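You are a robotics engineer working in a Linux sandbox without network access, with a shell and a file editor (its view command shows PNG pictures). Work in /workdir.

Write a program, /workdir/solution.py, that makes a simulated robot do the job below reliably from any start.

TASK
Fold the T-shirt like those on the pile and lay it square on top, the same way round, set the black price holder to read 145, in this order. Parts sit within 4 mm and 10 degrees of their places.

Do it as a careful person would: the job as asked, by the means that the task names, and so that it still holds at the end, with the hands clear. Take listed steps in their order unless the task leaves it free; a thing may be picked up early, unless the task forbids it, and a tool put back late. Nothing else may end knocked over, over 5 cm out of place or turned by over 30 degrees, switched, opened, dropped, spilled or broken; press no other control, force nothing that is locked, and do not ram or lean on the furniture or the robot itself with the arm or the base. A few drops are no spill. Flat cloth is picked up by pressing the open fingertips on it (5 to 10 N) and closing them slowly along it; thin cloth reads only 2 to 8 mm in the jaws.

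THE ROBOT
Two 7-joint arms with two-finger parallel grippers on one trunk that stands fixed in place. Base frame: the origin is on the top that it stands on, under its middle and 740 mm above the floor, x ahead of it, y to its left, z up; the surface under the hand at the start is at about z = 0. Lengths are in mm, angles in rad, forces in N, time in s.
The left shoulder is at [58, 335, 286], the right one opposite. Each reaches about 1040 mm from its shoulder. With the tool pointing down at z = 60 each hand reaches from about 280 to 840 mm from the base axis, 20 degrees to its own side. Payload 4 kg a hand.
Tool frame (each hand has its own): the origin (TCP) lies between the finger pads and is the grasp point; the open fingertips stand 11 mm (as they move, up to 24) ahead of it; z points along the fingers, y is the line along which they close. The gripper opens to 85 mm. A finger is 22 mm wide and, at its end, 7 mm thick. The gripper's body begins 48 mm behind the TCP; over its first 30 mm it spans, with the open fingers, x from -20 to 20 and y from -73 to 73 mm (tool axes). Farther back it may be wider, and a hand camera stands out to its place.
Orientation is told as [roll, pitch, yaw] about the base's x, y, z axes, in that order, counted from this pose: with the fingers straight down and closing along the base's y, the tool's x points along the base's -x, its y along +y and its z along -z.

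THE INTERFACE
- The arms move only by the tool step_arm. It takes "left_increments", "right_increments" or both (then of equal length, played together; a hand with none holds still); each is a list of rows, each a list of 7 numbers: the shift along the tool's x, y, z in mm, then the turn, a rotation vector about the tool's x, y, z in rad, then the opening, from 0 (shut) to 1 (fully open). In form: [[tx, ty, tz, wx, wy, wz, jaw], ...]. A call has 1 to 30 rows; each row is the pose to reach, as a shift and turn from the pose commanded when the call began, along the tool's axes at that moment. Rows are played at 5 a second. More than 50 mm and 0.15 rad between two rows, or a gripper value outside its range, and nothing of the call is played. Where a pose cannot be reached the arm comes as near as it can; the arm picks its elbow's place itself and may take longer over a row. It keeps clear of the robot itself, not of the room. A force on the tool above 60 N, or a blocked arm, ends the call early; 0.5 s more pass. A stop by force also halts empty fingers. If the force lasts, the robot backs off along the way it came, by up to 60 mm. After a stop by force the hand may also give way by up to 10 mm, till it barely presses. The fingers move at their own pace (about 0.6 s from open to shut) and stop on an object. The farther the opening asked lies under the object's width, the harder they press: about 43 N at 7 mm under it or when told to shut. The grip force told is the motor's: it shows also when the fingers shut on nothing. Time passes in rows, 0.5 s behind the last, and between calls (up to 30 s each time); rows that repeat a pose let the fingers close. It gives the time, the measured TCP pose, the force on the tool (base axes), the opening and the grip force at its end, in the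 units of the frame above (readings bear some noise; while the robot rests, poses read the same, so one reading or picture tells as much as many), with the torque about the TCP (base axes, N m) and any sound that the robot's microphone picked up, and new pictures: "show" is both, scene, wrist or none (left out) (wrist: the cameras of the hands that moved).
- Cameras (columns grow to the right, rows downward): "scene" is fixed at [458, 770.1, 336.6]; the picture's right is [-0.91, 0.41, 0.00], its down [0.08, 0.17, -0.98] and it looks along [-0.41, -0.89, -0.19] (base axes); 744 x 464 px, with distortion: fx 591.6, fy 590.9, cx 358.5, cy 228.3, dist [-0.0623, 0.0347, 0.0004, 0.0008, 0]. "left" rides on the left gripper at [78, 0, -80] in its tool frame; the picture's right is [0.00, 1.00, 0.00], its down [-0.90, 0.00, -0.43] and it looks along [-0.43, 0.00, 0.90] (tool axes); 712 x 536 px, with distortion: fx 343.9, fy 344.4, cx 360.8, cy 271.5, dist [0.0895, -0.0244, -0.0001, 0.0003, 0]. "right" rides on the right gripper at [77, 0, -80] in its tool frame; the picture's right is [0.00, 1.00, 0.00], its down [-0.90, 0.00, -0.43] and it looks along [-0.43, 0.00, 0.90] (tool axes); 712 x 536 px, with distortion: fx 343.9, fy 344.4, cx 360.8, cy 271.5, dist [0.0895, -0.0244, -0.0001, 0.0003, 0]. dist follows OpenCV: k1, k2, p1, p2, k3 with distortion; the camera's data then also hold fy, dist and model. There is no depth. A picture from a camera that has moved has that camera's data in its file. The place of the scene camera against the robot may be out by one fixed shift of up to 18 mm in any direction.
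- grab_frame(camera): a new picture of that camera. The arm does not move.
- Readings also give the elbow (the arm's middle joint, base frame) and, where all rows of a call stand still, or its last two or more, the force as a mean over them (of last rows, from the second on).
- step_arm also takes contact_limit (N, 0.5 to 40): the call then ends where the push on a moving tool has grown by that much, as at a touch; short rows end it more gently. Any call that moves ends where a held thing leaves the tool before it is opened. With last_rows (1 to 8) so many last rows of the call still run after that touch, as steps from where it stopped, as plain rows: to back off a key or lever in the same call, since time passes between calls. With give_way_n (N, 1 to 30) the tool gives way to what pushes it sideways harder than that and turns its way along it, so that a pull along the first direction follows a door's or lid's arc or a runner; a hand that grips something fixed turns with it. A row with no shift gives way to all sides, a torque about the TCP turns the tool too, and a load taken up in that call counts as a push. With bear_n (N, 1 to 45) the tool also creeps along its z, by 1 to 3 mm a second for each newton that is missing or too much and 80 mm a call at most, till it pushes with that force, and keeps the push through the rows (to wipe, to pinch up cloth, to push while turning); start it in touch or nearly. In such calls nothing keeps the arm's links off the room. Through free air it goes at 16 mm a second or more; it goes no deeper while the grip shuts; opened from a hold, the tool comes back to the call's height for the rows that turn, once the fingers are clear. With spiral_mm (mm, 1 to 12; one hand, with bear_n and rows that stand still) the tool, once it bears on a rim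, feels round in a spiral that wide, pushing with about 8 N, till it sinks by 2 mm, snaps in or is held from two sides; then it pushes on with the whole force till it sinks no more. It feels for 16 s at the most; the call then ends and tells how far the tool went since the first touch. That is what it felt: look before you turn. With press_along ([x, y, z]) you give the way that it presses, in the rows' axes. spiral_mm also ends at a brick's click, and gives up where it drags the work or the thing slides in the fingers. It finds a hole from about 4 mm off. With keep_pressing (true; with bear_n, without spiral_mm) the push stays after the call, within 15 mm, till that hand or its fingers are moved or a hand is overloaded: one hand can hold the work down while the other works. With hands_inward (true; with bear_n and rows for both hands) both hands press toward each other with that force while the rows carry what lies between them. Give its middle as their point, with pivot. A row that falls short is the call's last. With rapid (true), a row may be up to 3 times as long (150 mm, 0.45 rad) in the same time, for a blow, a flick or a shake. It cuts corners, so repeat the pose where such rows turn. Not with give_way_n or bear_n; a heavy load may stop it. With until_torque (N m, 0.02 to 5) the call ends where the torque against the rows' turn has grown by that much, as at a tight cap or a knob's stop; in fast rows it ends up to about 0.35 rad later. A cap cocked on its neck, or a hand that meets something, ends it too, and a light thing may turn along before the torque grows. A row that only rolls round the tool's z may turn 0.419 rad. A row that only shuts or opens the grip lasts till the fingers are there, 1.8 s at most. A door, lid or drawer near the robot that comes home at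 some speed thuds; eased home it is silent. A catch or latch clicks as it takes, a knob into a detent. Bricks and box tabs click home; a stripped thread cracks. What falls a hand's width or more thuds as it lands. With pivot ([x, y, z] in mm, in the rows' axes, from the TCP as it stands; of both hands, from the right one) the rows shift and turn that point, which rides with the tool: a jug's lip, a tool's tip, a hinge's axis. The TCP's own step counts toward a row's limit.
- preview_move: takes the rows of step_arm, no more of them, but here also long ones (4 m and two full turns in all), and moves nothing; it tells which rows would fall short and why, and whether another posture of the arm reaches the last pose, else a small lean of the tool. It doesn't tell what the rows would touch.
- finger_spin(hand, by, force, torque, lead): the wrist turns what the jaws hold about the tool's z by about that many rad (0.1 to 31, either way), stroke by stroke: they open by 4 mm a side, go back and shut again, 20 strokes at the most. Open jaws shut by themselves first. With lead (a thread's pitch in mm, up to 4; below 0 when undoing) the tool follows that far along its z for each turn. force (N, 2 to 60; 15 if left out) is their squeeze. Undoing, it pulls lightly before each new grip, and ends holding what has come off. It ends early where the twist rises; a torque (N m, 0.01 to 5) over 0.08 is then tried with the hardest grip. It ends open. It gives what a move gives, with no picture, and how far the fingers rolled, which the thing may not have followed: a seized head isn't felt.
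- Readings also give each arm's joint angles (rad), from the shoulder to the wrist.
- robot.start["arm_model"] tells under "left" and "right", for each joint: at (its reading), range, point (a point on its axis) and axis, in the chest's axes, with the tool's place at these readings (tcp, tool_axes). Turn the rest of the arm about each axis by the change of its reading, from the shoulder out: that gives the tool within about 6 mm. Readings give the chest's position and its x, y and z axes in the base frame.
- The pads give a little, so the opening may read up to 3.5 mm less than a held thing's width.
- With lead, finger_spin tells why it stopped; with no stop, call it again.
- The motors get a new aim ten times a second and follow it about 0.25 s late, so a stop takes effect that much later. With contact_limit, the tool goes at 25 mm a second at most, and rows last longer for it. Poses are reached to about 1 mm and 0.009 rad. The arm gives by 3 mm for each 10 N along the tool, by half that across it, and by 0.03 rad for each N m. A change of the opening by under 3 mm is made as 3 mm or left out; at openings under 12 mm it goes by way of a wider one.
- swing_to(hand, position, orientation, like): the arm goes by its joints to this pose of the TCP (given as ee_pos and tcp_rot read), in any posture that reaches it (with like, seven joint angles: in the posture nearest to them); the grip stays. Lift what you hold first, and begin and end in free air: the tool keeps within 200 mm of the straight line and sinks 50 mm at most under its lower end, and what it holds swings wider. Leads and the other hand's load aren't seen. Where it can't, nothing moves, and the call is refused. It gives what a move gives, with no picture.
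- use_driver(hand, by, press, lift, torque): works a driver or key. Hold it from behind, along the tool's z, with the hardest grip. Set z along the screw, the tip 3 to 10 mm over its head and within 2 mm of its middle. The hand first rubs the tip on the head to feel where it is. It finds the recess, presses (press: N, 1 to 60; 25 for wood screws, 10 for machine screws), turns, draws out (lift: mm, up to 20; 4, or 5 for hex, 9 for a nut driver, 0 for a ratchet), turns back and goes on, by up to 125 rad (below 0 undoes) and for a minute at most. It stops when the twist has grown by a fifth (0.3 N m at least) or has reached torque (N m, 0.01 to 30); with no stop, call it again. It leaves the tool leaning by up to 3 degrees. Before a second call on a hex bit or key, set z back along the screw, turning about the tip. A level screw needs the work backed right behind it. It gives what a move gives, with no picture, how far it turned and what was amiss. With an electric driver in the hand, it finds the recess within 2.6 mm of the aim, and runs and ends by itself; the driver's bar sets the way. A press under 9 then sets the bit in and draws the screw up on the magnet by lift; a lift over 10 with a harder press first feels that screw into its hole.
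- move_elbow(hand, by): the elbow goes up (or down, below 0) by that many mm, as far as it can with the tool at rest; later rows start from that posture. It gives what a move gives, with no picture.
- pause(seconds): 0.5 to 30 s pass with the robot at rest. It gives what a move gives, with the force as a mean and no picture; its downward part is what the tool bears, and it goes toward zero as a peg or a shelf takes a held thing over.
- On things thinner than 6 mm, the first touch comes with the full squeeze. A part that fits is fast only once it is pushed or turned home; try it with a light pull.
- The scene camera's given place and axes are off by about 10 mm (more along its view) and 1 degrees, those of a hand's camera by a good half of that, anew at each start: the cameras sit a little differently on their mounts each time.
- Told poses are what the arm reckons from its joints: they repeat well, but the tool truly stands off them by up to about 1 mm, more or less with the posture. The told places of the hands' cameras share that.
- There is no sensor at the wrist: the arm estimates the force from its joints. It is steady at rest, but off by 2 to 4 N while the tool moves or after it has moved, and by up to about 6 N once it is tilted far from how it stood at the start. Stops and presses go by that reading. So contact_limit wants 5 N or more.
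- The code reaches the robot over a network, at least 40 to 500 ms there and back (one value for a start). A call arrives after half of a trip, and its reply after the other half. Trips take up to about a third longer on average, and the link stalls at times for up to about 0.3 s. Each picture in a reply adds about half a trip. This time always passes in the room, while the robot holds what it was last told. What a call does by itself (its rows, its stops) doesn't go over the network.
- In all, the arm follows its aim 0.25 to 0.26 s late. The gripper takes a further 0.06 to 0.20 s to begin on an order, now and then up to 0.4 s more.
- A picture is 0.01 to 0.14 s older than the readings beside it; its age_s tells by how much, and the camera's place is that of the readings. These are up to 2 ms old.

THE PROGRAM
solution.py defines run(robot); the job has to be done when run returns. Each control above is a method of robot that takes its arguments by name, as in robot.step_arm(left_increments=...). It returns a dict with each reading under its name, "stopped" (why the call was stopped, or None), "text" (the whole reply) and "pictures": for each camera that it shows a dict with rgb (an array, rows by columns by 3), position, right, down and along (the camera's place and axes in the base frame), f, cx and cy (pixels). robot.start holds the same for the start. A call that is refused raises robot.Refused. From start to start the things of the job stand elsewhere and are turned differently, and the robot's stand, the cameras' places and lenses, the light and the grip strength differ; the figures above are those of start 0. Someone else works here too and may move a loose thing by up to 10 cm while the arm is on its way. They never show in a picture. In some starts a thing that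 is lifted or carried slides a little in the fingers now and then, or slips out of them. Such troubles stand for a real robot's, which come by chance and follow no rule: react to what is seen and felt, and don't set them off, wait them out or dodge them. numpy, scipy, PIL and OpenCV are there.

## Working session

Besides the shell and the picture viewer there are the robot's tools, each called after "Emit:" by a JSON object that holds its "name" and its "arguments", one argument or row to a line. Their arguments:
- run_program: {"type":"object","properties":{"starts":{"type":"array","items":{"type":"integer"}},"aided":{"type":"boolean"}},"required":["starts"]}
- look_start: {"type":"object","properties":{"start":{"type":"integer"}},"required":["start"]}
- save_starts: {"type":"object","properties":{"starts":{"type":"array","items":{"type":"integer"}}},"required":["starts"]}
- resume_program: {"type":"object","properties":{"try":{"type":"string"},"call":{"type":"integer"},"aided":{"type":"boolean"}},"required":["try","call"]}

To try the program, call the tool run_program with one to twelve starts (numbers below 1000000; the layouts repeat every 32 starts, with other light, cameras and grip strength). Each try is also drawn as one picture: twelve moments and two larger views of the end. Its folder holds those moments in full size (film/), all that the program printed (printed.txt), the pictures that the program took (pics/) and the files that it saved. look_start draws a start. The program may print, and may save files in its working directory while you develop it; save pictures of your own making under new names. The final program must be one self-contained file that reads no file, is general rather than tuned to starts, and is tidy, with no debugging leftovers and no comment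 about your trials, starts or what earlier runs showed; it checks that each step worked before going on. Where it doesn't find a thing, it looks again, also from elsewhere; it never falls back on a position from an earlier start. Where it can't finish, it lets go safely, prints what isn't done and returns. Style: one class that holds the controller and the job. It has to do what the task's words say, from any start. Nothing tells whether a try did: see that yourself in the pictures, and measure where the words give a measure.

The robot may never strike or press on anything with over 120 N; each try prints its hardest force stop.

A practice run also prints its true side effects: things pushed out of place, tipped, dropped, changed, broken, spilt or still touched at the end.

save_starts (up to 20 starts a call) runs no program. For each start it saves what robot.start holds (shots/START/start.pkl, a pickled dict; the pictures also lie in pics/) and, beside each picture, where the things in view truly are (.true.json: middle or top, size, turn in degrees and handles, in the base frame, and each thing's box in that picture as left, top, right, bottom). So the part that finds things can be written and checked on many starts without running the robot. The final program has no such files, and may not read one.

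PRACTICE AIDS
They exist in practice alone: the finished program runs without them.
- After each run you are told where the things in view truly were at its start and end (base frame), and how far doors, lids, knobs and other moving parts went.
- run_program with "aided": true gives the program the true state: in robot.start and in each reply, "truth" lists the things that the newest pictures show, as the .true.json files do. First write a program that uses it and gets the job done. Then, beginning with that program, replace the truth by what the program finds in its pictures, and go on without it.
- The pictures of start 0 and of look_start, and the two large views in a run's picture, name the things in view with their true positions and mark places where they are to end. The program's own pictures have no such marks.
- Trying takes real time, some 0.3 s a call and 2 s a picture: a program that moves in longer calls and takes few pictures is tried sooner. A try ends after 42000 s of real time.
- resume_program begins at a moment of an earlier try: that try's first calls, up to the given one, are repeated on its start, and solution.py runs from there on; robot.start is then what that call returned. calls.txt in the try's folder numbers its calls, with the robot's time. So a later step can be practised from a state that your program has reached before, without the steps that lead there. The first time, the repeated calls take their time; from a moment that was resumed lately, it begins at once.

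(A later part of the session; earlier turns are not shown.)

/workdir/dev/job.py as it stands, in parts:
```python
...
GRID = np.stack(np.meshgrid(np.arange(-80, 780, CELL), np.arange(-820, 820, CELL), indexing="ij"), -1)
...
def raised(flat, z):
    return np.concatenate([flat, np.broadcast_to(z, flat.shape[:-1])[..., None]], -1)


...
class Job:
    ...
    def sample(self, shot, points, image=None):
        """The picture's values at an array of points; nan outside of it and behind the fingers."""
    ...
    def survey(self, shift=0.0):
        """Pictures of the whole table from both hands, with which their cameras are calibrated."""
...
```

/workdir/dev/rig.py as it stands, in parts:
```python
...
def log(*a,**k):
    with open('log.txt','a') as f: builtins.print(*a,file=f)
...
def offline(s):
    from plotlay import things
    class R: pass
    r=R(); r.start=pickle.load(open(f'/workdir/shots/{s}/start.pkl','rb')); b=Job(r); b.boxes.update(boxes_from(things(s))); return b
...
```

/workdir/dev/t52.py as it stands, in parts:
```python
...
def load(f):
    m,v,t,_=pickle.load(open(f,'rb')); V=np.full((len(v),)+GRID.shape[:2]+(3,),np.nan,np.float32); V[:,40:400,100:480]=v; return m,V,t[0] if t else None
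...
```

```bash
cd /workdir; sed -n 1130,1556p dev/job.py
```

```text
        parts = [y > 165, y < -165, (x > 345) & (y > 60), (x > 345) & (y < -60), (x > 345) & (abs(y) < 60), x < 250]
        return np.array([mask[inside & part].mean() for part in parts])

    @staticmethod
    def shows_print(mask, colours):
        inner = cv2.erode(mask.astype(np.uint8), np.ones((9, 9))) > 0
        light = np.fmin.reduce(colours[:, inner, 0] / (colours[:, inner, 2] + 10))
        return (light > 0.85).sum() * CELL ** 2 > 500

    def corner(self, mask, way, near=None, inset=16):
        """A grip at the cloth's farthest point in a direction: a point just inside of it, and the way in."""
        points = GRID[mask & (GRID[..., 0] < self.edge - 6)]
        if near is not None:
            points = points[np.linalg.norm(points - near, axis=1) < np.linalg.norm(points - near, axis=1).min() + 70]
        end = points[(points @ way).argmax()]
        points = points[np.linalg.norm(points - end, axis=1) < 50]
        inward = unit(points.mean(0) - end)
        depth = points @ inward
        return points[depth < depth.min() + 2 * inset].mean(0) * 0.5 + (end + inset * inward) * 0.5, inward

    def choose_lane(self, y):
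        """The y, near the given one, at which the flat shirt keeps clearest of the other things."""
        sleeves = list(itertools.product((380, 420), (-235, 235)))
        outline = np.concatenate([np.linspace(a, b, 6) for a, b in zip(SHIRT, SHIRT[1:])] + [sleeves])
        options = y + np.arange(-120, 121, 5)
        points = outline * [self.ahead, 1] + np.c_[np.full(len(options), self.hem_x), options][:, None]
        gaps = np.min([(abs(local(points, np.array(box[:3]))) - box[3:5]).max(-1) for box in self.boxes.values()], 0)
        return options[(np.exp(-gaps / 20).sum(1) + abs(options - y) / 100).argmin()]

    # ------------------------------------------------------------------ the price

    def tints(self, shots, z):
        """Maps of the plane at height z: how much bluer and how much lighter it is than the table (logarithms)."""
        maps = []
        for shot in shots:
            view = self.sample(shot, raised(GRID, z))
            table = (abs(GRID - [320, 0]) < [220, 700]).all(-1) & (view[..., 0] > 0.9 * view[..., 2])
            if table.any():
                maps.append(np.log(view + 8) - np.median(np.log(view[table] + 8), 0))
        red, green, blue = np.moveaxis(median_of(maps, [0, 0, 9]), -1, 0)
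        return blue - red, green

    def find_holder(self, shots, where=True):
        """The rough place of the holder: a colourless bar on the warm colours of the table and boards."""
        bluer = self.tints(shots, 14.0)[0]
        grey, wood = (np.clip(1 - abs(bluer - tint) / 0.4, 0, 1) for tint in (0.45, 0))
        score, angle = self.rectangles(grey * self.off_robot(), wood, 78, 25)
        best = np.unravel_index((score * where).argmax(), score.shape)
        return np.r_[GRID[best], 31, angle[best], 0, 0]

    def on_holder(self, points):
        return (abs(local(points, self.holder[[0, 1, 3]])) < [85, 26]).all(-1)

    def find_board(self, shots):
        """The place of the dark wooden board near the holder that the tiles stand on."""
        bluer, lighter = self.tints(shots, 5.0)
        wood = abs(bluer) < 0.25
        dark = np.clip((blurred(lighter * wood, 60) / (blurred(wood, 60) + 1e-3) - lighter) / 0.15 - 0.5, 0, 1)
        score, angle = self.rectangles(np.where(wood, dark, 0.5), np.where(wood, 1 - dark, 0.5), 85, 100)
        score -= np.maximum(np.linalg.norm(GRID - self.holder[:2], axis=-1), 130) / 500
        best = np.unravel_index(score.argmax(), score.shape)
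        places = [np.r_[GRID[best], BOARD_TOP, angle[best] + turn, 0, 0] for turn in ALL_ROUND / 2]
        return self.best_fit(shots, ring(85, 100, -2), places, [18, 18, 0.5, 0.12, 0.001, 0.001])[0]

    def find_tiles(self, shots, near):
        """Places of standing tiles, upright and leaning: outlines at the height of their tops that all pictures show alike."""
        steps, angles, top = np.arange(-140, 140, 1.0), np.arange(0, np.pi, 0.13), near[2] + TILE_HEIGHT
        grid = np.stack(np.meshgrid(near[0] + steps, near[1] + steps, indexing="ij"), -1)
        slopes = np.array([np.gradient(blurred(np.log(self.sample(shot, raised(grid, top)) + 12), 0.8), axis=(0, 1))
                           for shot in shots])
        seen, scores = np.isfinite(slopes).all((1, 4)).sum(0), []
        for angle in angles:
            total = 0
            for way, hx, hy, y, weight in ((angle + np.pi / 2, 0.5, 15, 3, 1.0), (angle, 0.5, 2, 18, 0.5)):
                step = np.nan_to_num(np.linalg.norm(np.tensordot(heading(way), slopes, (0, 1)), axis=-1))
                step = ((step / (step + 0.08)).sum(0) / (seen + 1)).astype(np.float32)
                sides = [cv2.filter2D(step, -1, self.bar(way + np.pi / 2, hy, hx, 1.0, side)) for side in (y, -y)]
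                total += weight * np.minimum(*sides)
            scores.append(total)
        score, angle = np.max(scores, 0), angles[np.argmax(scores, 0)]
        places = []
        for _ in range(len(PRICE) + 3):
            best = np.unravel_index(score.argmax(), score.shape)
            plumb = self.fit_edges(shots, TILE, np.r_[grid[best], top, angle[best], 0, 0], [2, 2, 0.5, 0.05, 0.001, 0.001])[0]
            places += [plumb, self.fit_edges(shots, TILE, plumb, [1, 1, 0.5, 0.02, 0.001, 0.15])[0]]
            score[np.linalg.norm(grid - grid[best], axis=-1) < 25] = -9
        return places

    def find_fallen(self, shots):
        """Rough places of dropped tiles, the likeliest first: patches of their size that are unlike wood in colour."""
        unlike = np.clip(abs(self.tints(shots, 12.0)[0]) / 0.2 - 0.5, 0, 1)
        wide, thin = (np.array(self.rectangles(unlike * self.off_robot(), 1 - unlike, 29, half, 6)) for half in (18, 6))
        score, angle = np.where(wide[0] > thin[0], wide, thin)
        way, off = (self.holder[:2] + self.board[:2]) / 2 - self.spot[:2], GRID - self.spot[:2]
        share = np.clip(off @ way / (way @ way), 0, 1)
        astray = np.linalg.norm(off - share[..., None] * way, axis=-1) - 60 - 110 * share
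        score -= np.maximum(astray, 0) / 300 + 9 * self.on_holder(GRID)
        places = []
        for _ in range(4):
            best = np.unravel_index(score.argmax(), score.shape)
            places.append(np.r_[GRID[best], 12, angle[best], 0, 0])
            score[np.linalg.norm(GRID - GRID[best], axis=-1) < 35] = -9
        return places

    def faces(self, shots, place):
        """The front of a tile in each picture that shows it well: 1 on the tile's colour, less on ink."""
        x, z = np.meshgrid(np.arange(-15, 15, 0.5), np.arange(-3, -40, -0.5))
        turn, faces = frames(place), []
        for shot in shots:
            grey = self.sample(shot, place[:3] + np.stack([x, 0 * x - 3, z], -1) @ turn.T).sum(-1) + 10
            if unit(shot["position"] - place[:3]) @ turn[:, 1] < -0.3 and np.isfinite(grey).all():
                faces.append(np.minimum(grey / np.percentile(grey, 70), 1).astype(np.float32))
        return faces

    @staticmethod
    def likeness(face, digit):
        """How well (up to 1) a tile's front shows this digit, upright."""
        if face.std() < 0.06:
            return 0.0
        ink = cv2.polylines(np.zeros((252, 192), np.uint8), [4 * (np.array(STROKES[digit], np.int32) - [6, 0])], False, 255, 40)
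        ink = cv2.resize(ink, (48, 63), interpolation=cv2.INTER_AREA).astype(np.float32)
        return cv2.matchTemplate(np.pad(1 - face, ((5, 0), (0, 0))), ink, cv2.TM_CCOEFF_NORMED).max()

    def read(self, shots, place):
        """How surely the pictures show a digit of the price on a tile at this place, and which."""
        faces = self.faces(shots, place)
        return max((sum(self.likeness(face, digit) for face in faces) / max(len(faces), 1.1), digit) for digit in PRICE)

    def hand_for(self, point):
        return min(HANDS, key=lambda h: abs(np.linalg.norm(point[:2] - self.shoulder[h][:2]) - 430))

    def views(self, target, yaws, distance, lean=0.0):
        """Pictures of a point from several sides, by the hand that holds a tile or else suits it best."""
        hand = max(HANDS, key=lambda h: (self.holds([h]), h == self.hand_for(target)))
        self.stand_by(OTHER[hand])
        ahead = bearing(target - self.shoulder[hand])
        yaws = sorted(wrap(np.array(yaws) - ahead) + ahead, key=lambda yaw: yaw * np.sign(ahead - self.pose(hand)[3] + 1e-6))
        return [shot for yaw in yaws for shot in self.view(hand, target, yaw, distance, lean)]

    def stand_by(self, hand):
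        if np.linalg.norm(self.pose(hand)[:3] - self.rest(hand)[:3]) > 20:
            self.travel({hand: self.rest(hand)})

    def rest(self, hand):
        return np.r_[self.shoulder[hand][:2] + [330, SIDE[hand] * 150], 330, 0, 0, 0]

    def fronts(self, place):
        """Slanting pictures of the fronts of tiles that stand round this place and are turned like it."""
        front = -frames(place)[:, 1]
        return self.views(place[:3] + 85 * front - 25 * UP, bearing(front) + np.array([-1.0, 0, 1.0]), 200, -0.2)

    def locate_holder(self):
        """Finds the holder from close by: where it last stood, else near there, else anywhere on the table."""
        for reach in (0, 150, 2000):
            near = np.linalg.norm(GRID - self.holder[:2], axis=-1) < max(reach, 150)
            rough = self.find_holder(self.survey(30), near) if reach else self.holder
            shots = self.views(rough[:3], rough[3] + ALL_ROUND, 190)
            places = [rough, self.find_holder(shots, near)] if shots else [rough]
            place, fit = self.best_fit(shots, HOLDER, places, [3, 3, 2, 0.04, 0.03, 0.05])
            note("holder", (place, fit))
            if fit > 0.36:
                self.holder = self.facing(place, self.holder[3])
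                return True
        return False

    @staticmethod
    def facing(place, yaw):
        """The place of a thing that is alike from both sides, turned as near to yaw as it can be."""
        turns = np.round((yaw - place[3]) / np.pi)
        return np.r_[place[:3], place[3] + turns * np.pi, place[4:] * (-1) ** turns]

    def locate_tiles(self, digits, near):
        """The places of these digits' tiles, as far as they stand upright near a place."""
        shots = self.views(near[:3] + 30 * UP, near[3] + ALL_ROUND, 270, -0.15)
        places = self.find_tiles(shots, near) if shots else []
        places = [place for place in places if not self.on_holder(place)]
        places = [self.facing(place, places[0][3] + turn) for turn in (0, np.pi) for place in places]
        found = {}
        for first in sorted(places[::len(places) // 2 or 1], key=lambda place: -self.read(shots, place)[0]):
            if not set(digits) <= set(found):
                shots += self.fronts(first)
                readings = sorted(((*self.read(shots, place), place) for place in places), key=lambda reading: reading[0])
                note("read", [(round(r[0], 2), r[1], r[2][:2].round().tolist()) for r in readings[::-1][:5]])
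                found = {digit: place for sure, digit, place in readings if sure > 0.75 and digit in digits}
        return found

    def seat(self, digit, lean=0.0):
        """The place of a digit's tile when it is in the holder."""
        top = [PITCH * (PRICE.index(digit) - 1), -50 * lean, TILE_HEIGHT - SLOT_DEPTH]
        return np.r_[self.holder[:3] + frames(self.holder) @ top, self.holder[3:] + [0, 0, lean]]

    @staticmethod
    def holding(place, yaw, lean, depth=TILE_GRIP):
        """The pose of a hand that holds a tile at a place so deep under its top, with this yaw and lean against it."""
        turn = frames(place)
        return as_pose(place[:3] - depth * turn[:, 2], turn @ axes([0, 0, 0, yaw, lean, 0]), place[3] + yaw)

    def choose_holds(self, tile, seat):
        """The hands, yaws and leans with which a tile is best taken from its place to its seat."""
        options = []
        for hand, yaw, lean in itertools.product(HANDS, HALF_TURNS, np.arange(-0.6, 0.61, 0.15)):
            poses = np.array([self.holding(tile, yaw, lean), self.holding(seat, yaw, lean)])
            poses = np.r_[poses, poses + [0, 0, 70, 0, 0, 0]]
            roll = self.posture(hand, poses)[5]
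            cost = self.strain_of(hand, poses).max() + 20 * abs(lean) + abs(roll).max() + 50 * (hand != self.hand_for(tile))
            options.append((cost, hand, yaw, lean))
        note("holds", [np.round(o[:1] + o[2:], 2).tolist() for o in sorted(options)[:4]])
        return [option[1:] for option in sorted(options)[:4]]

    def missing(self):
        """The digits that the holder doesn't show in their seats, however they lean in them."""
        shots = self.fronts(self.seat(PRICE[1]))
        leans = np.linspace(-0.24, 0.24, 9)
        readings = {digit: max(self.read(shots, self.seat(digit, lean)) for lean in leans) for digit in PRICE}
        note("seated", readings)
        return [digit for digit, (sure, seen) in readings.items() if sure < 0.65 or seen != digit]

    @staticmethod
    def beside(pose, place, *offset):
        """The pose shifted along the axes of a thing at a place."""
        return pose + np.r_[frames(place) @ offset, 0, 0, 0]

    def take_tile(self, hand, pose, tile):
        """Grips a tile by its faces and draws it out of its stand, if it is there."""
        self.move({hand: self.beside(pose, tile, 0, 0, TILE_GRIP + 12)})
        if self.move({hand: pose}, speed=25, contact_limit=9):
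            self.grip([hand], 0.0)
        if abs(self.gap(hand) - 6) > 1:
            self.grip([hand], 0.3)
        self.move({hand: self.beside(pose, tile, 0, 0, 20)}, speed=50)
        self.move({hand: self.beside(pose, tile, 0, 0, 80)})
        return self.holds([hand])

    def sound(self, hand, pose, seat, along=0.0, aside=0.0):
        """Lowers the held tile a little off its seat till it touches. Gives how high above the seat the hand has stopped."""
        now = self.pose(hand)
        height = (now - pose)[:3] @ frames(seat)[:, 2]
        clear = min(height + SLOT_DEPTH + 4, 3 * SLOT_DEPTH)
        self.move({hand: self.beside(now, seat, 0, 0, clear - height)}, {hand: self.beside(pose, seat, along, aside, clear)},
                  speed=60)
        self.move({hand: self.beside(pose, seat, along, aside, -7)}, speed=20, contact_limit=7)
        note("sound", (along, aside, (self.pose(hand) - pose)[:3] @ frames(seat)))
        return (self.pose(hand) - pose)[:3] @ frames(seat)[:, 2]

    def put_tile(self, hand, pose, seat):
        """Sets the held tile into a slot and lets go, or else keeps it.

        The tile may have slid in the fingers, so where the hand stops high it sounds the rim, then round the slot.
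        """
        self.move({hand: self.beside(pose, seat, 0, 0, 80)})
        note("tile", hand)
        height = self.sound(hand, pose, seat) if self.holds([hand]) else -99
        seated = abs(height) < 5
        if 5 <= height < 40:
            rim = self.sound(hand, pose, seat, 0, 7)
            seated = any(self.holds([hand]) and 10 < rim - self.sound(hand, pose, seat, *offset) < SLOT_DEPTH + 5
                         for offset in SOUNDINGS)
        if seated:
            self.grip([hand], self.gap(hand) / 85 + 0.1)
        self.move({hand: self.beside(self.pose(hand), seat, 0, 0, 70)}, speed=80)
        return seated

    def insert(self, tile, digit):
        """Takes a tile from its place to its seat; finds the holder anew where the seat isn't felt."""
        tile = np.r_[tile[:3], self.holder[3] + wrap(tile[3] - self.holder[3]), tile[4:]]
        for hand, yaw, lean in self.choose_holds(tile, self.seat(digit)):
            pose = self.holding(tile, yaw, lean)
            if self.travel({hand: np.r_[self.beside(pose, tile, 0, 0, 70), 0.3]}):
                break
        else:
            return False
        self.take_tile(hand, pose, tile)
        for _ in range(3):
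            if self.holds([hand]) and self.put_tile(hand, self.holding(self.seat(digit), yaw, lean), self.seat(digit)):
                return True
            if not self.holds([hand]) or not self.locate_holder():
                break
        if self.holds([hand]):
            self.put_tile(hand, pose, tile)
        return False

    def shift_tile(self, hand, start, end, width, play):
        """Takes a tile by two sides that far apart with the hand at one pose, and sets it down with the hand at another.

        Either pose is given up where the hand touches on the way down.
        """
        lift, opening = np.r_[UP, 0, 0, 0], (width + play) / 85
        self.travel({hand: np.r_[start + 90 * lift, opening]})
        self.move({hand: start + 30 * lift})
        if not self.move({hand: start}, speed=20, contact_limit=5):
            self.move({hand: self.pose(hand) + 2 * lift})
        self.grip([hand], max(width - 10, 0) / 85)
        note("edge", (self.pose(hand) - start, self.gap(hand)))
        if abs(self.gap(hand) - width) < 1:
            self.move({hand: start + 110 * lift}, speed=80)
            self.travel({hand: end + 110 * lift})
            self.move({hand: end + 30 * lift})
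            self.move({hand: end}, speed=15, contact_limit=5)
            note("set", (self.pose(hand) - end, self.gap(hand)))
        held = abs(self.gap(hand) - width) < 1
        self.grip([hand], opening)
        self.move({hand: self.pose(hand) + 80 * lift}, speed=80)
        return held

    def easiest(self, hand, tracks):
        """Of lists of poses, the one that strains and rolls the arm least."""
        return min(np.array(tracks), key=lambda way: self.strain_of(hand, way).max() + abs(self.posture(hand, way)[5]).max())

    def fetch(self, tile, goal):
        """Lays a fallen tile down at another place. Tries one grip after another, as things beside it may stop a finger."""
        hand = self.hand_for(tile)
        self.stand_by(OTHER[hand])
        for along, turn, width in ((0, 0, 36), (0, np.pi / 2, 58), (24, 0, 36), (-24, 0, 36)):
            tracks = [[self.beside(self.holding(tile, a + turn, 0, 12), tile, along, 0, 0),
                       self.beside(self.holding(goal, b + turn, 0, 3), goal, along * np.cos(a - b), 0, 0)]
                      for a in HALF_TURNS for b in HALF_TURNS]
            if self.shift_tile(hand, *self.easiest(hand, tracks), width, 8):
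                return True
        return False

    def stand_up(self, tile, digits):
        """Takes a fallen tile to the empty lane and turns it end over end till it stands upright. Gives its place."""
        hand = self.hand_for(self.spot)
        ahead = bearing(self.spot - self.shoulder[hand])
        rolls = [[np.r_[self.spot, ahead + off, lean, 0] for lean in (0.96, 0.96 - np.pi / 2)] for off in (1.9, -1.9)]
        start, end = self.easiest(hand, rolls)
        if not self.fetch(tile, np.r_[self.spot + 6 * UP, start[3], 0, 0]):
            return {}
        self.stand_by(OTHER[hand])
        for lying in (True, False, True, False):
            heights, offset = ((3.5, TILE_HEIGHT / 2 - 10), [9, 0, 4]) if lying else ((TILE_HEIGHT / 2, 0), [-8, 0, 4])
            poses = [pose + np.r_[z * UP + axes(pose) @ offset, 0, 0, 0] for pose, z in zip((start, end), heights)]
            if not self.shift_tile(hand, *poses, 36, 36):
                break
            tiles = lying and self.locate_tiles(digits, np.r_[self.spot, ahead])
            if tiles:
                return tiles
        return {}

    def lay_flat(self, tile):
        """Takes a tile that rests on its long edge to the lane and sets it down aslant, so that it settles on a face."""
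        hand = self.hand_for(tile)
        self.stand_by(OTHER[hand])
        goals = [np.r_[self.spot + 31 * UP, tile[3] + turn, 0, 0.6] for turn in ALL_ROUND - np.pi]
        tracks = [[self.holding(place, yaw, 0, 20) for place in (tile, goal)] for yaw in HALF_TURNS for goal in goals]
        self.shift_tile(hand, *self.easiest(hand, tracks), 6, 24)

    def recover(self, shots, digits):
        """Looks for a dropped tile and brings it a step nearer to standing upright. Gives its place once it stands."""
        roughs = self.find_fallen(shots)
        for rough in roughs:
            close = self.views(rough[:3], rough[3] + ALL_ROUND, 190)
            places = [rough + [0, 0, 20 * abs(pitch), 0, pitch, 0] for pitch in (0, -0.3, 0.3, -0.7, 0.7)]
            tile, fit = self.best_fit(close, ring(29, 18, 0), places, [4, 4, 4, 0.1, 0.15, 0.15])
            note("fallen", (rough, tile, fit), close)
            if fit > 0.57 and not self.on_holder(tile):
                return self.stand_up(tile, digits)
            places = [rough + [0, 0, 27, turn, 0, 0] for turn in ALL_ROUND / 2]
            tile, fit = self.best_fit(close, upright(29, 26), places, [7, 7, 3, 0.3, 0.01, 0.01])
            note("onedge", (tile, fit))
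            if fit > 0.57 and not self.on_holder(tile):
                self.lay_flat(tile)
                return {}
        return next(filter(None, (self.locate_tiles(digits, rough * [1, 1, 0, 1, 0, 0]) for rough in roughs[:2])), {})

    def set_price(self):
        """Puts the tiles into the holder one by one, looking anew before each, till it reads the price."""
        self.boxes["pile"] = (*self.boxes["pile"][:5], PILE_TOP + 50)
        del self.boxes["board"], self.boxes["holder"]
        missing, failures = list(PRICE), 0
        while failures < 9 and self.locate_holder():
            tiles = missing and self.locate_tiles(missing, self.board)
            if not tiles:
                missing = self.missing()
                if not missing:
                    return True
                shots = self.survey(6 * failures)
                self.board = self.find_board(shots)
                tiles = self.locate_tiles(missing, self.board) or self.recover(shots, missing)
            note("tiles", tiles)
            if tiles and len(missing) == len(PRICE):
                self.holder = self.facing(self.holder, next(iter(tiles.values()))[3])
            digit = min(tiles, key=lambda d: np.linalg.norm(tiles[d][:2] - self.holder[:2]), default=None)
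            if digit and self.insert(tiles[digit], digit):
                missing.remove(digit)
            else:
                failures += 1
        return False

    # ------------------------------------------------------------------ the job

    def map_table(self, shots):
        """Notes the things to keep clear of, and chooses the lane in which the shirt is folded."""
        self.pile, fit = self.find_pile(shots)
        self.boxes["pile"] = (*self.pile, *(FOLDED + 10), PILE_TOP + 4)
        self.holder = self.find_holder(shots)
        self.board = self.find_board(shots)
        self.boxes["holder"] = (*self.holder[[0, 1, 3]], 78, 25, 35)
        self.boxes["board"] = (*self.board[[0, 1, 3]], 75, 100, BOARD_TOP + TILE_HEIGHT + 2)
        mask = self.find_shirt(shots)[0]
        if fit < 0.75 or not mask.any():
            return False
        y = GRID[mask][:, 1].mean()
        self.ahead, self.edge = -np.sign(np.cos(self.pile[2])), self.find_edge(shots, y)
        if self.ahead > 0:
            self.hem_x = np.clip(self.edge - 410, 145, 200)
        else:
            # A pile faces the shop, so there may be a wall at the edge beyond its collars.
            self.hem_x, self.wall = min(self.edge - 50, 720), self.edge
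        self.lane = self.choose_lane(y)
        self.spot = np.array([470, self.lane, 0.0])
        note("map", (self.pile, fit, self.edge, self.lane))
        return True

    def run(self):
        if not any(self.map_table(self.survey(shift)) for shift in (0, 50)):
            print("Not done: the shirt or its pile was not found, so nothing was folded and the price is not set.")
        elif not self.fold_shirt():
            print("Not done: the shirt does not lie folded on the pile, and the price is not set.")
        elif not self.set_price():
            print("Not done: the holder does not read", PRICE)
        self.put_down()
        self.travel({h: np.r_[self.rest(h), 1.0] for h in HANDS})


def run(robot):
    Job(robot).run()
```

```bash
cd /workdir/dev; cat rig.py; cat ed.py; cat t45.py; cat t51.py; cat t52.py; cat ../summ.sh; ls ../runs | tail -30
```

```text
"""dev harness: logging, pickled pictures, resume support"""
import numpy as np, cv2, os, time, pickle, json, builtins, sys
import job
from job import *
np.set_printoptions(suppress=True,linewidth=200,precision=2)
def log(*a,**k):
    with open('log.txt','a') as f: builtins.print(*a,file=f)
job.print=log
def start_no():
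    return int(os.getcwd().split('start')[-1].split('_')[0])
class Dev(Job):
    def __init__(s,robot):
        resumed='arm_model' not in robot.start
        if resumed:
            st=pickle.load(open('/workdir/shots/1/start.pkl','rb'))
            robot.start['arm_model']=st['arm_model']; robot.start.setdefault('chest position',st['chest position'])
        s.n=0; s.quiet=False; s.t0=time.time()
        Job.__init__(s,robot)
        if resumed: s.jaw={h:(0. if s.now[h+'_grasp_force']>5 else min(1,s.now[h+'_finger_gap']/85)) for h in HANDS}
    def call(s,name,**kw):
        t=time.time(); r=Job.call(s,name,**kw); s.n+=1
        if r.get('truth'): s.truth=r['truth']
        for cam,c in (r.get('pictures') or {}).items():
            pickle.dump((c,r.get('truth'),{k:v for k,v in s.now.items() if k not in('pictures','truth','text')}),open(f'm{s.n:03d}_{cam}.pkl','wb'))
        if s.quiet: return r
        extra=[l for l in r['text'].split('\n') if not any(l.startswith(k) for k in('clock','left_','right_','chest','left joints','right joints'))]
        hs=[h for h in HANDS if h+'_increments' in kw or kw.get('hand')==h]
        log(f"[{s.n}] {name[:4]} t={r.get('clock')} T={time.time()-s.t0:.0f}",*(f"{h[0]}{s.pose(h)[:3].round().astype(int).tolist()}{s.pose(h)[3:].round(2).tolist()} F{np.round(s.now[h+'_contact_force']).astype(int).tolist()} g{s.now[h+'_finger_gap']}".replace(' ','') for h in hs),r['stopped'] or '',' | '.join(extra)[:300] if name!='grab_frame' else kw['camera'])
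        return r
def ortho(c,z=4,x0=50,x1=650,y0=-600,y1=250,s=1.):
    XX,YY=np.meshgrid(np.arange(x0,x1,s),np.arange(y0,y1,s),indexing='ij')
    uv=Job.project(c,np.stack([XX,YY,XX*0+z],-1)).astype(np.float32)
    return cv2.remap(c['rgb'],uv[...,0],uv[...,1],cv2.INTER_LINEAR)
def boxes_from(truth):
    B={}
    for i,t in enumerate(truth):
        if 'size' in t and t['name'] in('price holder','number tile','folded t-shirt','number board'):
            B[t['name']+str(i)]=(*t['centre'][:2],np.radians(t['yaw']),t['size'][0]/2,t['size'][1]/2,t['foot_top_z'][1] if t['name']!='number board' else 6)
    return B
def offline(s):
    from plotlay import things
    class R: pass
    r=R(); r.start=pickle.load(open(f'/workdir/shots/{s}/start.pkl','rb')); b=Job(r); b.boxes.update(boxes_from(things(s))); return b
def show(pl):
    return f'cost {pl[0]:.1f} worst {pl[1]:.1f} '+' ; '.join(h[0]+' '+' '.join(str(w[h][3:].round(2).tolist()).replace(' ','') for w in pl[2]) for h in pl[2][0])
def look(b,name):
    b.travel({'right':np.array([330,-330,400,-1.57,0,0.15,1]),'left':np.array([400,100,360,-.5,0,0,1])})
    c=b.picture('right'); cv2.imwrite(name+'.png',ortho(c)[...,::-1]); own(b); return c
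def own(b):
    for t in b.truth:
        if t['name']=='blue t-shirt': log('own',np.array(t['own_corners']).astype(int).tolist(),'neck',t['neck'],'open',t['lies_open'],'top',t['top_z'],'corners',np.array(t['corners']).astype(int).tolist()); return t
def fold(p,q,hgt,lead=.4,z0=0,z1=14):
    p,q=np.array(p,float),np.array(q,float); d=unit(q-p)
    return [aim(p,z0+75),aim(p,z0,free=(.05,.6,.05)),aim(p+(q-p)*.15,hgt*.7+z0),aim((p+q)/2,hgt+z0),aim(p+(q-p)*.85,hgt*.7+z1/2,lean=-d*lead*.7),aim(q,z1,lean=-d*lead),aim(q+d*20,z1+80,lean=-d*lead)]
def lookpile(b,name,c=(383,67)):
    b.travel({'left':np.array([c[0],c[1]-60,400,-1.57,0,0.15,1]),'right':np.array([400,-400,360,0,0,0,1])})
    c=b.picture('left'); cv2.imwrite(name+'.png',ortho(c,z=80,x0=150,x1=600,y0=-200,y1=330,s=.7)[...,::-1]); own(b); return c

def setup(b,S=None):
    if S is None: S=b.survey()
    pickle.dump((S,b.mount),open('survey.pkl','wb')); return b.map_table(S)
def resume_setup(b,run):
    S,b.mount=pickle.load(open(f'/workdir/runs/{run}_start{start_no()}/survey.pkl','rb')); return setup(b,S)
def snap(b,name,mv,grips=()):
    m,v=mv; im=np.nan_to_num(np.nanmean(v,0)).astype(np.uint8)[...,::-1].copy(); P=lambda p:(int((p[1]+820)/2),int((p[0]+80)/2))
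    cv2.drawContours(im,cv2.findContours(m.astype(np.uint8),0,1)[0],-1,(255,255,255),1)
    for p,n in grips: cv2.line(im,P(p-17*n),P(p+17*n),(0,0,255),2)
    t=[t for t in getattr(b,'truth',[]) if t['name']=='blue t-shirt']
    for k,c in enumerate(t[0]['own_corners'] if t else []): cv2.circle(im,P(c),3,[(0,255,255),(0,160,255),(255,0,255),(255,160,255)][k],-1)
    cv2.putText(im,f'{start_no()} {name}',(130,62),0,.45,(255,255,255))
    b.snaps=getattr(b,'snaps',0)+1
    cv2.imwrite(f's{b.snaps:02d}.png',im[50:370,125:445]); pickle.dump((m,v.astype(np.float16)[:,40:400,100:480],t,name),open(f's{b.snaps:02d}.pkl','wb'))

import warnings; warnings.simplefilter('ignore')
CUR={}
def _note(kind,a=None,c=None):
    b=CUR.get('b')
    if kind in('pick','carry'):
        if a[1]>8 or kind=='pick': log(kind,show(a)[:260])
    elif kind in('look','trail'): snap(b,kind,a,c or ())
    elif kind=='after':
        b.cycle=getattr(b,'cycle',0)+1; pickle.dump((a,b.pile,getattr(b,'truth',None)),open(f'after{b.cycle}.pkl','wb')); log('AFTER',b.n,int(time.time()-b.t0))
        if getattr(b,'truth',None): verdict(b)
    elif kind=='cycle': log('CYCLE',a,b.n,int(time.time()-b.t0))
    elif kind in('apex','hem','quarter','grips','shoulders'):
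        log('DO',kind); f=f's{b.snaps:02d}.png'; im=cv2.imread(f); P=lambda p:(int((p[1]+820)/2)-125,int((p[0]+80)/2)-50)
        for p,n in c: cv2.line(im,P(p-17*n),P(p+17*n),(0,0,255),2)
        cv2.putText(im,kind,(100,12),0,.45,(255,255,0)); cv2.imwrite(f,im)
    elif kind in('strip','packet'):
        log(kind.upper(),a); f=f's{b.snaps:02d}.png'; im=cv2.imread(f); q=placed(ring(*a[1],0)[:,0,:2],c); cv2.polylines(im,[np.c_[(q[:,1]+820)/2-125,(q[:,0]+80)/2-50].astype(np.int32)],True,(0,255,0)); cv2.imwrite(f,im)
    elif kind=='tile':
        tcp,T=b.tool(a); L=[t for t in b.now.get('truth') or getattr(b,'truth',[]) if t['name']=='number tile']
        if L: t=min(L,key=lambda t:np.linalg.norm(t['centre']-tcp)); log('INHAND',((t['centre']-tcp)@T).round(1),t['yaw'],t['tilt'],b.now[a+'_finger_gap'])
    elif kind=='fallen':
        T=[t for t in getattr(b,'truth',[]) if t['name']=='number tile']; b.fal=getattr(b,'fal',0)+1
        pickle.dump((a,c,T),open(f'fallen{b.fal}.pkl','wb')); t=min(T,key=lambda t:np.linalg.norm(t['centre'][:2]-a[1][:2]),default=None)
        log('FALLEN',a[0],a[1],round(a[2],2),t and (t['centre'],t['yaw'],t['tilt']))
    elif kind=='scene':
        if getattr(b,'film',0): b.call('grab_frame',camera='scene')
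    elif kind=='hemfit':
        log('FIT',a)
        if b is not None and getattr(b,'snaps',0):
            f=f's{b.snaps:02d}.png'; im=cv2.imread(f); q=placed(SHIRT,c); cv2.polylines(im,[np.c_[(q[:,1]+820)/2-125,(q[:,0]+80)/2-50].astype(np.int32)],True,(0,255,0)); cv2.imwrite(f,im)
    else: log(kind.upper(),a)
job.note=_note
_init=Dev.__init__
def _i(s,robot): _init(s,robot); CUR['b']=s
Dev.__init__=_i

def verdict(b):
    t=[t for t in b.truth if t['name']=='blue t-shirt'][0]; P=max((t for t in b.truth if t['name']=='folded t-shirt'),key=lambda t:t['centre'][2])
    a=np.radians(P['yaw']+90); a=b.pile[2]+wrap(2*(a-b.pile[2]))/2; pl=np.r_[P['centre'][:2],a]
    log('VERDICT corners',local(np.array(t['corners']),pl).round().tolist(),'own',local(np.array(t['own_corners']),pl).round().tolist(),'neck',local(np.array(t['neck']),pl).round().tolist(),t['neck'][2],'top',t['top_z'],'pile',P['centre'],P['yaw'])
def pilepics(b):
    b.grip(HANDS,1.0); b.stand_by('right'); out=[]
    for yaw,lean in((b.pile[2]+np.pi/2,0),(b.pile[2]+np.pi,-.6),(b.pile[2]-np.pi/2,-.6)):
        out+=b.view('left',np.r_[b.pile[:2],85],yaw,300,lean)
    verdict(b); return out
def run_no(): return int(os.getcwd().split('/')[-1][:3])
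"""tiny editing helpers for job.py"""
P='/workdir/dev/job.py'; S=[open(P).read()]
def cut(a,b,new):
    s=S[0]; assert s.count(a)==1,(a,s.count(a)); i=s.index(a); j=s.index(b,i+1) if b else len(s); S[0]=s[:i]+new+s[j:]
def rep(a,b):
    assert S[0].count(a)==1,(a,S[0].count(a)); S[0]=S[0].replace(a,b)
def save(): compile(S[0],P,'exec'); open(P,'w').write(S[0])
from rig import *
b=offline(1); b.boxes={k:v for k,v in b.boxes.items() if k in('foot','pole')}; job.note=lambda *a:None
S,mount=pickle.load(open(f'../runs/{sys.argv[1]}/survey.pkl','rb')); b.map_table(S); m,v=b.find_shirt(S)
im=b.overhead(S,0.).astype(np.uint8)[...,::-1].copy(); cv2.drawContours(im,cv2.findContours(m.astype(np.uint8),0,1)[0],-1,(255,255,255),1)
im2=(np.mean([is_blue(np.nan_to_num(x)) for x in v],0)*255*2).clip(0,255).astype(np.uint8)
cv2.imwrite('../view/a.jpg',np.vstack([im,np.dstack([im2]*3)])); print(mount,m.sum()*4)
from rig import *
import glob,re
num=lambda l:[float(x) for x in re.findall(r'-?\d+\.?\d*(?:e-?\d+)?',re.sub(r'float\d\d','',l))]
for d in sorted(glob.glob(f'../runs/{sys.argv[1]}_start*')):
    out=[]
    for l in open(d+'/log.txt'):
        if l.startswith('FLAT'): v=num(l); out.append(f'[b{v[-1]:.2f} u{v[3]:.0f} min{min((np.array(v[4:9])-FLAT[:5])):.2f}]')
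        elif l.startswith('DO') and 'grips' not in l: out.append(l.split()[1][:2])
        elif l.startswith('STRIP'): out.append(f'L{2*num(l)[3]:.0f}')
        elif l.startswith('PACKET'): out.append(f'T{2*num(l)[3]:.0f} ||')
    print(d[-3:],*out)
from rig import *
import glob,re
sys.path.insert(0,'/workdir'); from tools_mont import mont
b=offline(1); b.edge=760; job.note=lambda *a:None
def tag(im):
    for k in('hem','quarter','apex','shoulders','grips'):
        ref=np.zeros((16,320,3),np.uint8); cv2.putText(ref,k,(100,12),0,.45,(255,255,0)); R=(ref==[255,255,0]).all(-1)
        if (im[:16][R]==[255,255,0]).all(): return k
def load(f):
    m,v,t,_=pickle.load(open(f,'rb')); V=np.full((len(v),)+GRID.shape[:2]+(3,),np.nan,np.float32); V[:,40:400,100:480]=v; return m,V,t[0] if t else None
rows=[]
for d in sorted(glob.glob('../runs/053_start*')+glob.glob('../runs/048_start*')):
    if '339' in d: continue
    F=sorted(glob.glob(d+'/s[0-9]*.png')); I=[cv2.imread(f) for f in F]; G=[tag(im) for im in I]
    for i in range(len(F)-1):
        if G[i] in('hem','quarter') and G[i+1]!='quarter':
            m0,v0,t0=load(F[i][:-3]+'pkl'); m1,v1,t1=load(F[i+1][:-3]+'pkl')
            if not t0 or not t1: continue
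            p1,c1=b.find_hem(m1)
            if not c1 or b.shows_print(m1,v1): continue
            p1,u=b.find_middle(m1,p1); fl=b.flatness(m1,p1)
            if u>5 or fl[4]<.8: continue
            red=np.argwhere((I[i]==[0,0,255]).all(-1)); P=np.c_[(red[:,0]+50)*2-80,(red[:,1]+125)*2-820].astype(float)
            oc=np.array(t0['own_corners'])[:2]; neck=np.array(t0['neck'])[:2]; along=unit(oc[1,:2]-oc[0,:2]); inn=across(along)*np.sign(across(along)@(neck-oc[0,:2])); g=[]
            for k in(0,1):
                Q=P[np.linalg.norm(P-oc[k,:2],axis=1)<np.linalg.norm(P-oc[1-k,:2],axis=1)]
                if len(Q)<3: g.append([0,0,0,0]); continue
                w=np.linalg.svd(Q-Q.mean(0))[2][0]; o=Q.mean(0)-oc[k,:2]; g.append([o@inn,o@along*(1-2*k),np.degrees(np.arccos(abs(w@along))),oc[k,2]])
            o1=local(np.array(t1['own_corners'])[:2],p1)[:,0]-np.percentile(local(GRID[m1],p1)[:,0],1)
            rows.append((fl[-1],d[-3:],G[i],b.shows_print(m0,v0),np.round(g).astype(int).tolist(),o1.round().astype(int).tolist(),I[i],I[i+1]))
rows.sort(key=lambda r:r[0])
for r in rows: print(f'{r[0]:.2f}',*r[1:6])
pickle.dump(rows,open('hem_rows.pkl','wb'))
#!/bin/bash
for d in $(ls -d /workdir/runs/$1_start* | sort -t t -k3 -n); do echo "== ${d##*start} $(grep -o 'T=[0-9]*' $d/log.txt | tail -1) $(grep -c 'out of reach' $d/log.txt)oor $(grep -cE 'left the|slipp|lost' $d/log.txt)slip" $(grep -E "^(${2:-DO|SPAN|RESULT})" $d/log.txt | sed -E 's/(\.[0-9]{2})[0-9]+/\1/g; s/np.float64//g' | tr '\n' ';'); grep -A12 Traceback $d/printed.txt | tail -4; done
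050_start256
050_start257
050_start258
050_start260
051_start258
051_start259
051_start261
051_start262
051_start263
051_start264
051_start266
051_start277
052_start258
052_start259
052_start262
052_start289
052_start292
052_start297
053_start322
053_start324
053_start325
053_start326
053_start327
053_start330
053_start333
053_start336
053_start339
053_start341
053_start343
053_start347
```

```bash
cd /workdir/dev; python3 t51.py 053; python3 t51.py 048; python3 t52.py 2>/dev/null | head -70; python3 t45.py 053_start339
```

```text
322 ap he qu [b0.95 u2 min0.10] L416 T229 ||
324 he qu [b0.87 u2 min0.10] L399 T204 || ap he [b0.90 u2 min-0.03] he [b0.94 u1 min0.05] L407 T212 ||
325 ap ap [b0.81 u7 min-0.49] he [b0.86 u17 min-0.44] sh he sh ap [b0.81 u3 min-0.75] he sh he qu [b0.88 u1 min0.10] L393 T210 ||
326 he he [b0.98 u3 min0.10] L415 L243 ap ap he qu [b0.99 u1 min0.10] L413 T220 ||
327 he he [b0.86 u1 min-0.04] sh he [b0.90 u2 min0.10] L387 T194 || he qu he [b0.97 u1 min0.10] L414 T227 ||
330 he qu he [b0.90 u2 min-0.03] sh he qu he qu [b0.88 u3 min0.10] L389 T220 ||
333 he qu [b0.98 u2 min0.10] L413 T217 ||
336 he he [b1.00 u2 min0.10] L418 T215 ||
339
341 ap ap he [b0.86 u1 min-0.19] sh [b1.00 u1 min0.10] L415 T223 || ap he [b0.90 u2 min0.05] L387 T217 ||
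343 he he [b0.99 u2 min0.10] L420 T228 || ap he [b0.90 u3 min0.10] L385 T219 ||
347 he he [b0.95 u3 min0.10] L413 T228 || ap he [b0.88 u3 min0.10] L394 T209 || ap he qu [b0.98 u3 min0.10] L409 T227 ||
192 ap he [b0.99 u1 min0.04] L416 T226 ||
193 ap ap [b0.79 u5 min-0.50] he [b0.85 u6 min-0.49] sh ap ap he qu he [b1.00 u4 min0.10] L419 T231 ||
195 ap [b0.81 u2 min-0.28] he [b0.92 u2 min-0.04] he [b0.91 u2 min0.00] L413 T219 ||
200 ap ap he qu he qu [b0.80 u1 min0.01] sh he [b0.90 u2 min0.10] L382 ap he qu he sh ap ap he qu he [b0.99 u2 min0.07] L417 T219 ||
203 ap he [b1.00 u2 min0.10] L421 T224 ||
207 he qu he qu [b0.93 u1 min0.10] L388 T210 || ap ap he qu he qu [b0.84 u2 min0.10] sh he [b0.90 u2 min0.10] L389 T209 ||
210 ap ap he [b0.90 u3 min0.10] L381 T207 || ap [b0.86 u1 min0.00] he [b0.87 u2 min0.02] L385 T210 ||
212 ap ap ap ap he [b1.00 u2 min0.10] L420 T219 ||
214 he qu [b0.99 u2 min0.10] L413 T326 || ap he qu he [b0.99 u2 min0.10] L417 T226 ||
217 he qu [b0.96 u1 min0.10] L409 T411 || ap [b0.84 u1 min0.01] he he qu he qu [b0.86 u4 min0.10] sh ap he [b0.96 u2 min0.10] L410 T225 ||
218 ap ap he qu he qu [b0.88 u1 min0.10] L378 T206 ||
221 ap ap [b0.83 u18 min-0.49] he [b0.84 u14 min-0.50] sh ap he [b0.90 u4 min-0.50] he he [b0.99 u3 min0.10] L417 T225 ||
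0.80 200 quarter True [[153, -177, 72, 1], [50, 4, 26, 11]] [-34, 32]
0.80 200 quarter False [[-11, 16, 21, 8], [-14, 5, 50, 6]] [43, 51]
0.82 214 quarter False [[0, 0, 0, 0], [180, -25, 87, 7]] [-17, 38]
0.84 207 quarter False [[4, 14, 44, 7], [18, 13, 41, 12]] [13, 26]
0.86 327 hem True [[-16, -5, 44, 13], [8, 12, 48, 6]] [-24, 69]
0.86 217 quarter False [[8, -1, 65, 4], [18, 10, 51, 11]] [10, 25]
0.87 324 quarter False [[-24, 19, 52, 4], [-17, 7, 42, 7]] [-12, -7]
0.87 210 hem False [[-11, 9, 49, 16], [5, -13, 53, 19]] [44, 5]
0.88 330 quarter False [[-2, 16, 63, 9], [8, -1, 52, 16]] [2, 17]
0.88 218 quarter False [[23, 7, 54, 8], [9, 6, 58, 9]] [39, 15]
0.88 325 quarter False [[-23, -4, 42, 12], [-18, 10, 38, 6]] [-4, -14]
0.88 347 hem True [[15, 19, 41, 2], [1, 15, 59, 21]] [30, 6]
0.89 347 hem True [[-4, 5, 6, 18], [-114, -75, 71, 6]] [-12, 21]
0.90 210 hem True [[14, 17, 39, 11], [10, 17, 40, 9]] [13, 24]
0.90 343 hem True [[13, 11, 45, 14], [18, 20, 51, 6]] [16, 32]
0.90 200 hem True [[18, 18, 45, 2], [19, 19, 50, 2]] [13, 42]
0.90 341 hem True [[9, 20, 48, 19], [16, 1, 53, 12]] [10, 25]
0.90 327 hem True [[19, 17, 49, 2], [19, 14, 48, 5]] [5, 38]
0.90 207 hem True [[16, 18, 44, 5], [16, 17, 48, 4]] [17, 27]
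0.90 324 hem True [[9, -2, 40, 20], [12, 14, 37, 5]] [-17, 63]
0.90 330 hem True [[16, 5, 45, 5], [16, 18, 51, 3]] [17, 58]
0.91 195 hem False [[20, 27, 45, 8], [-1, -14, 43, 6]] [-7, 21]
0.91 193 quarter False [[0, 0, 0, 0], [168, -29, 83, 17]] [16, -7]
0.91 336 hem False [[153, 1, 83, 2], [0, 0, 0, 0]] [8, -2]
0.92 195 hem False [[14, 12, 39, 2], [-26, -8, 61, 2]] [2, 35]
0.93 207 quarter False [[14, 18, 45, 4], [16, 8, 63, 2]] [13, 26]
0.94 221 hem False [[209, -1, 83, 7], [-5, 14, 14, 4]] [29, -5]
0.94 324 hem False [[13, 9, 33, 23], [-30, 1, 59, 7]] [-21, 77]
0.95 327 quarter False [[0, 0, 0, 0], [154, 44, 81, 16]] [20, -4]
0.95 322 quarter False [[-14, 16, 30, 15], [-5, -9, 33, 10]] [0, 8]
0.95 347 hem False [[9, 4, 48, 18], [14, 18, 44, 2]] [6, 10]
0.96 200 quarter True [[0, 0, 0, 0], [178, 7, 83, 27]] [5, -20]
0.96 217 quarter True [[-24, 12, 47, 5], [-36, 10, 46, 9]] [-21, 0]
0.96 217 hem True [[13, 19, 41, 4], [-22, 8, 53, 19]] [32, -4]
0.97 327 hem False [[20, 5, 47, 35], [6, 7, 47, 7]] [-4, 2]
0.98 333 quarter False [[13, -18, 49, 4], [5, 18, 49, 2]] [-4, 10]
0.98 347 quarter False [[0, 11, 40, 7], [18, 7, 34, 5]] [9, 2]
0.98 326 hem False [[12, 5, 40, 2], [14, 18, 37, 10]] [-3, 7]
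0.99 214 quarter False [[-16, 9, 40, 9], [-15, 3, 45, 16]] [7, -14]
0.99 326 quarter True [[-26, 15, 47, 16], [-12, 10, 29, 18]] [-10, -3]
0.99 192 hem False [[11, -12, 52, 7], [14, 18, 32, 2]] [-9, 10]
0.99 200 hem False [[17, 12, 56, 15], [0, 12, 35, 22]] [-12, 20]
0.99 343 hem False [[135, -5, 81, 12], [0, 0, 0, 0]] [7, 13]
0.99 214 hem False [[12, 16, 39, 2], [2, 15, 58, 11]] [-5, -6]
0.99 221 hem False [[12, 4, 42, 11], [10, 11, 26, 2]] [-6, -1]
0.99 343 hem False [[9, 18, 34, 2], [9, 22, 34, 8]] [10, 5]
1.00 212 hem False [[13, 14, 34, 12], [15, 10, 45, 2]] [9, -1]
1.00 336 hem False [[15, 17, 40, 2], [15, 17, 42, 7]] [6, 6]
1.00 193 hem False [[12, 15, 33, 16], [7, 4, 53, 26]] [2, -13]
1.00 203 hem False [[8, 12, 41, 17], [15, 16, 43, 5]] [4, 11]
{'left': array([ 4.84,  2.81, -2.25,  0.87,  2.77, -3.45]), 'right': array([-4.4 , -2.24,  4.74,  4.69,  3.14, -6.99])} 33488
```

View /workdir/view/a.jpg

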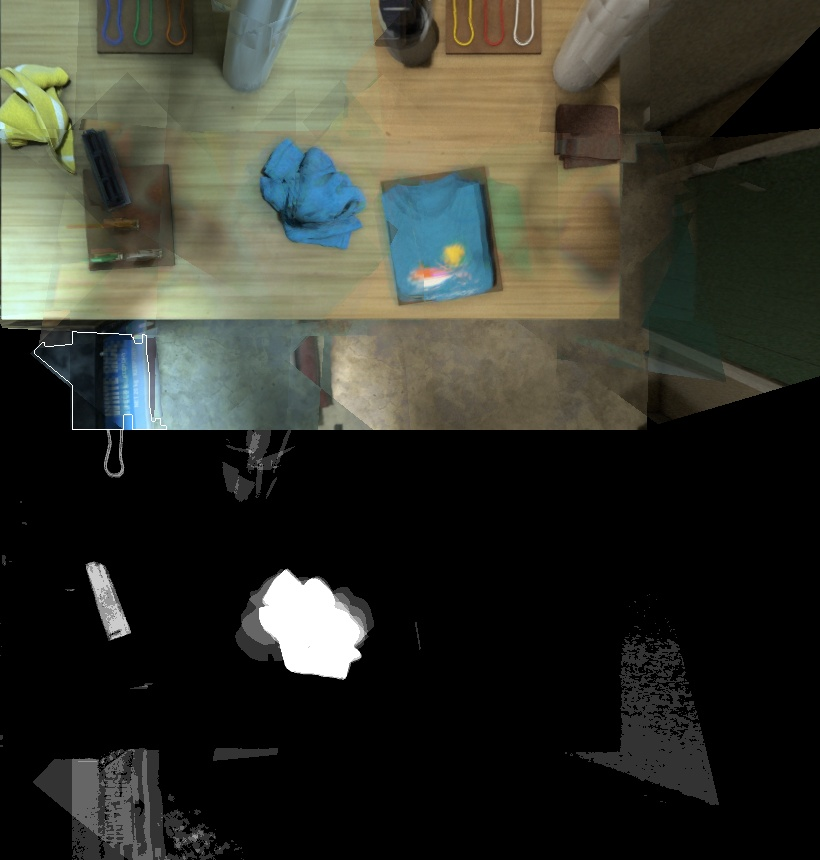

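```bash
cd /workdir/dev; cp job.py job_c12.py; cat > t53.py <<'E'
from rig import *
import glob
b=offline(1); job.note=lambda *a:None
for f in sorted(glob.glob('../runs/053*/survey.pkl')+glob.glob('../runs/048*/survey.pkl')+glob.glob('../runs/051*/survey.pkl')):
    S,m=pickle.load(open(f,'rb')); out=[]
    for hs in (S[:5],S[5:]):
        R=[]
        for s in hs:
            v=b.sample(s,raised(GRID[::3,::3],0.))[(abs(GRID[::3,::3]-[320,-160])<[220,540]).all(-1)]
            v=v[np.isfinite(v[:,0])]; R.append(np.median(np.log((v+4)/(v[:,1:2]+4)),0)[[0,2]])
        R=np.exp(R); out.append(f'{np.median(R,0)} sd{R.std(0)}')
    print(f[8:20],*out, S[0]['rgb'].dtype)
E
python3 t53.py
```

```text
048_start192 [1.25 0.66] sd[0.01 0.  ] [1.31 0.66] sd[0.01 0.01] uint8
048_start193 [1.2  0.68] sd[0.01 0.  ] [1.23 0.65] sd[0.01 0.01] uint8
048_start195 [1.21 0.73] sd[0.01 0.01] [1.19 0.73] sd[0.   0.01] uint8
048_start200 [1.21 0.7 ] sd[0.   0.01] [1.24 0.68] sd[0.01 0.  ] uint8
048_start203 [1.13 0.72] sd[0.01 0.  ] [1.21 0.71] sd[0.01 0.  ] uint8
048_start207 [1.22 0.67] sd[0.01 0.01] [1.26 0.65] sd[0.01 0.01] uint8
048_start210 [1.18 0.71] sd[0. 0.] [1.19 0.69] sd[0.   0.01] uint8
048_start212 [1.26 0.66] sd[0.   0.01] [1.26 0.66] sd[0. 0.] uint8
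048_start214 [1.18 0.68] sd[0. 0.] [1.21 0.66] sd[0.01 0.  ] uint8
048_start217 [1.28 0.66] sd[0.01 0.01] [1.24 0.68] sd[0.01 0.  ] uint8
048_start218 [1.15 0.75] sd[0.   0.01] [1.04 0.79] sd[0. 0.] uint8
048_start221 [1.24 0.67] sd[0.   0.01] [1.18 0.72] sd[0.01 0.  ] uint8
053_start322 [1.22 0.73] sd[0.   0.01] [1.2  0.72] sd[0.01 0.  ] uint8
053_start324 [1.23 0.68] sd[0. 0.] [1.23 0.68] sd[0.01 0.  ] uint8
053_start325 [1.04 0.75] sd[0.   0.01] [1.18 0.7 ] sd[0. 0.] uint8
053_start326 [1.15 0.7 ] sd[0.   0.01] [1.19 0.7 ] sd[0.01 0.01] uint8
053_start327 [1.22 0.71] sd[0.   0.01] [1.2  0.73] sd[0.01 0.  ] uint8
053_start330 [1.2 0.7] sd[0. 0.] [1.17 0.7 ] sd[0. 0.] uint8
053_start333 [1.17 0.71] sd[0.01 0.01] [1.23 0.68] sd[0.01 0.01] uint8
053_start336 [1.2  0.69] sd[0.   0.01] [1.2  0.69] sd[0. 0.] uint8
053_start339 [1.18 0.7 ] sd[0.01 0.01] [0.93 0.82] sd[0. 0.] uint8
053_start341 [1.22 0.68] sd[0.01 0.  ] [1.23 0.7 ] sd[0.   0.01] uint8
053_start343 [1.2  0.69] sd[0.01 0.  ] [1.21 0.69] sd[0.01 0.  ] uint8
053_start347 [1.16 0.75] sd[0.01 0.01] [1.22 0.72] sd[0.   0.01] uint8
```

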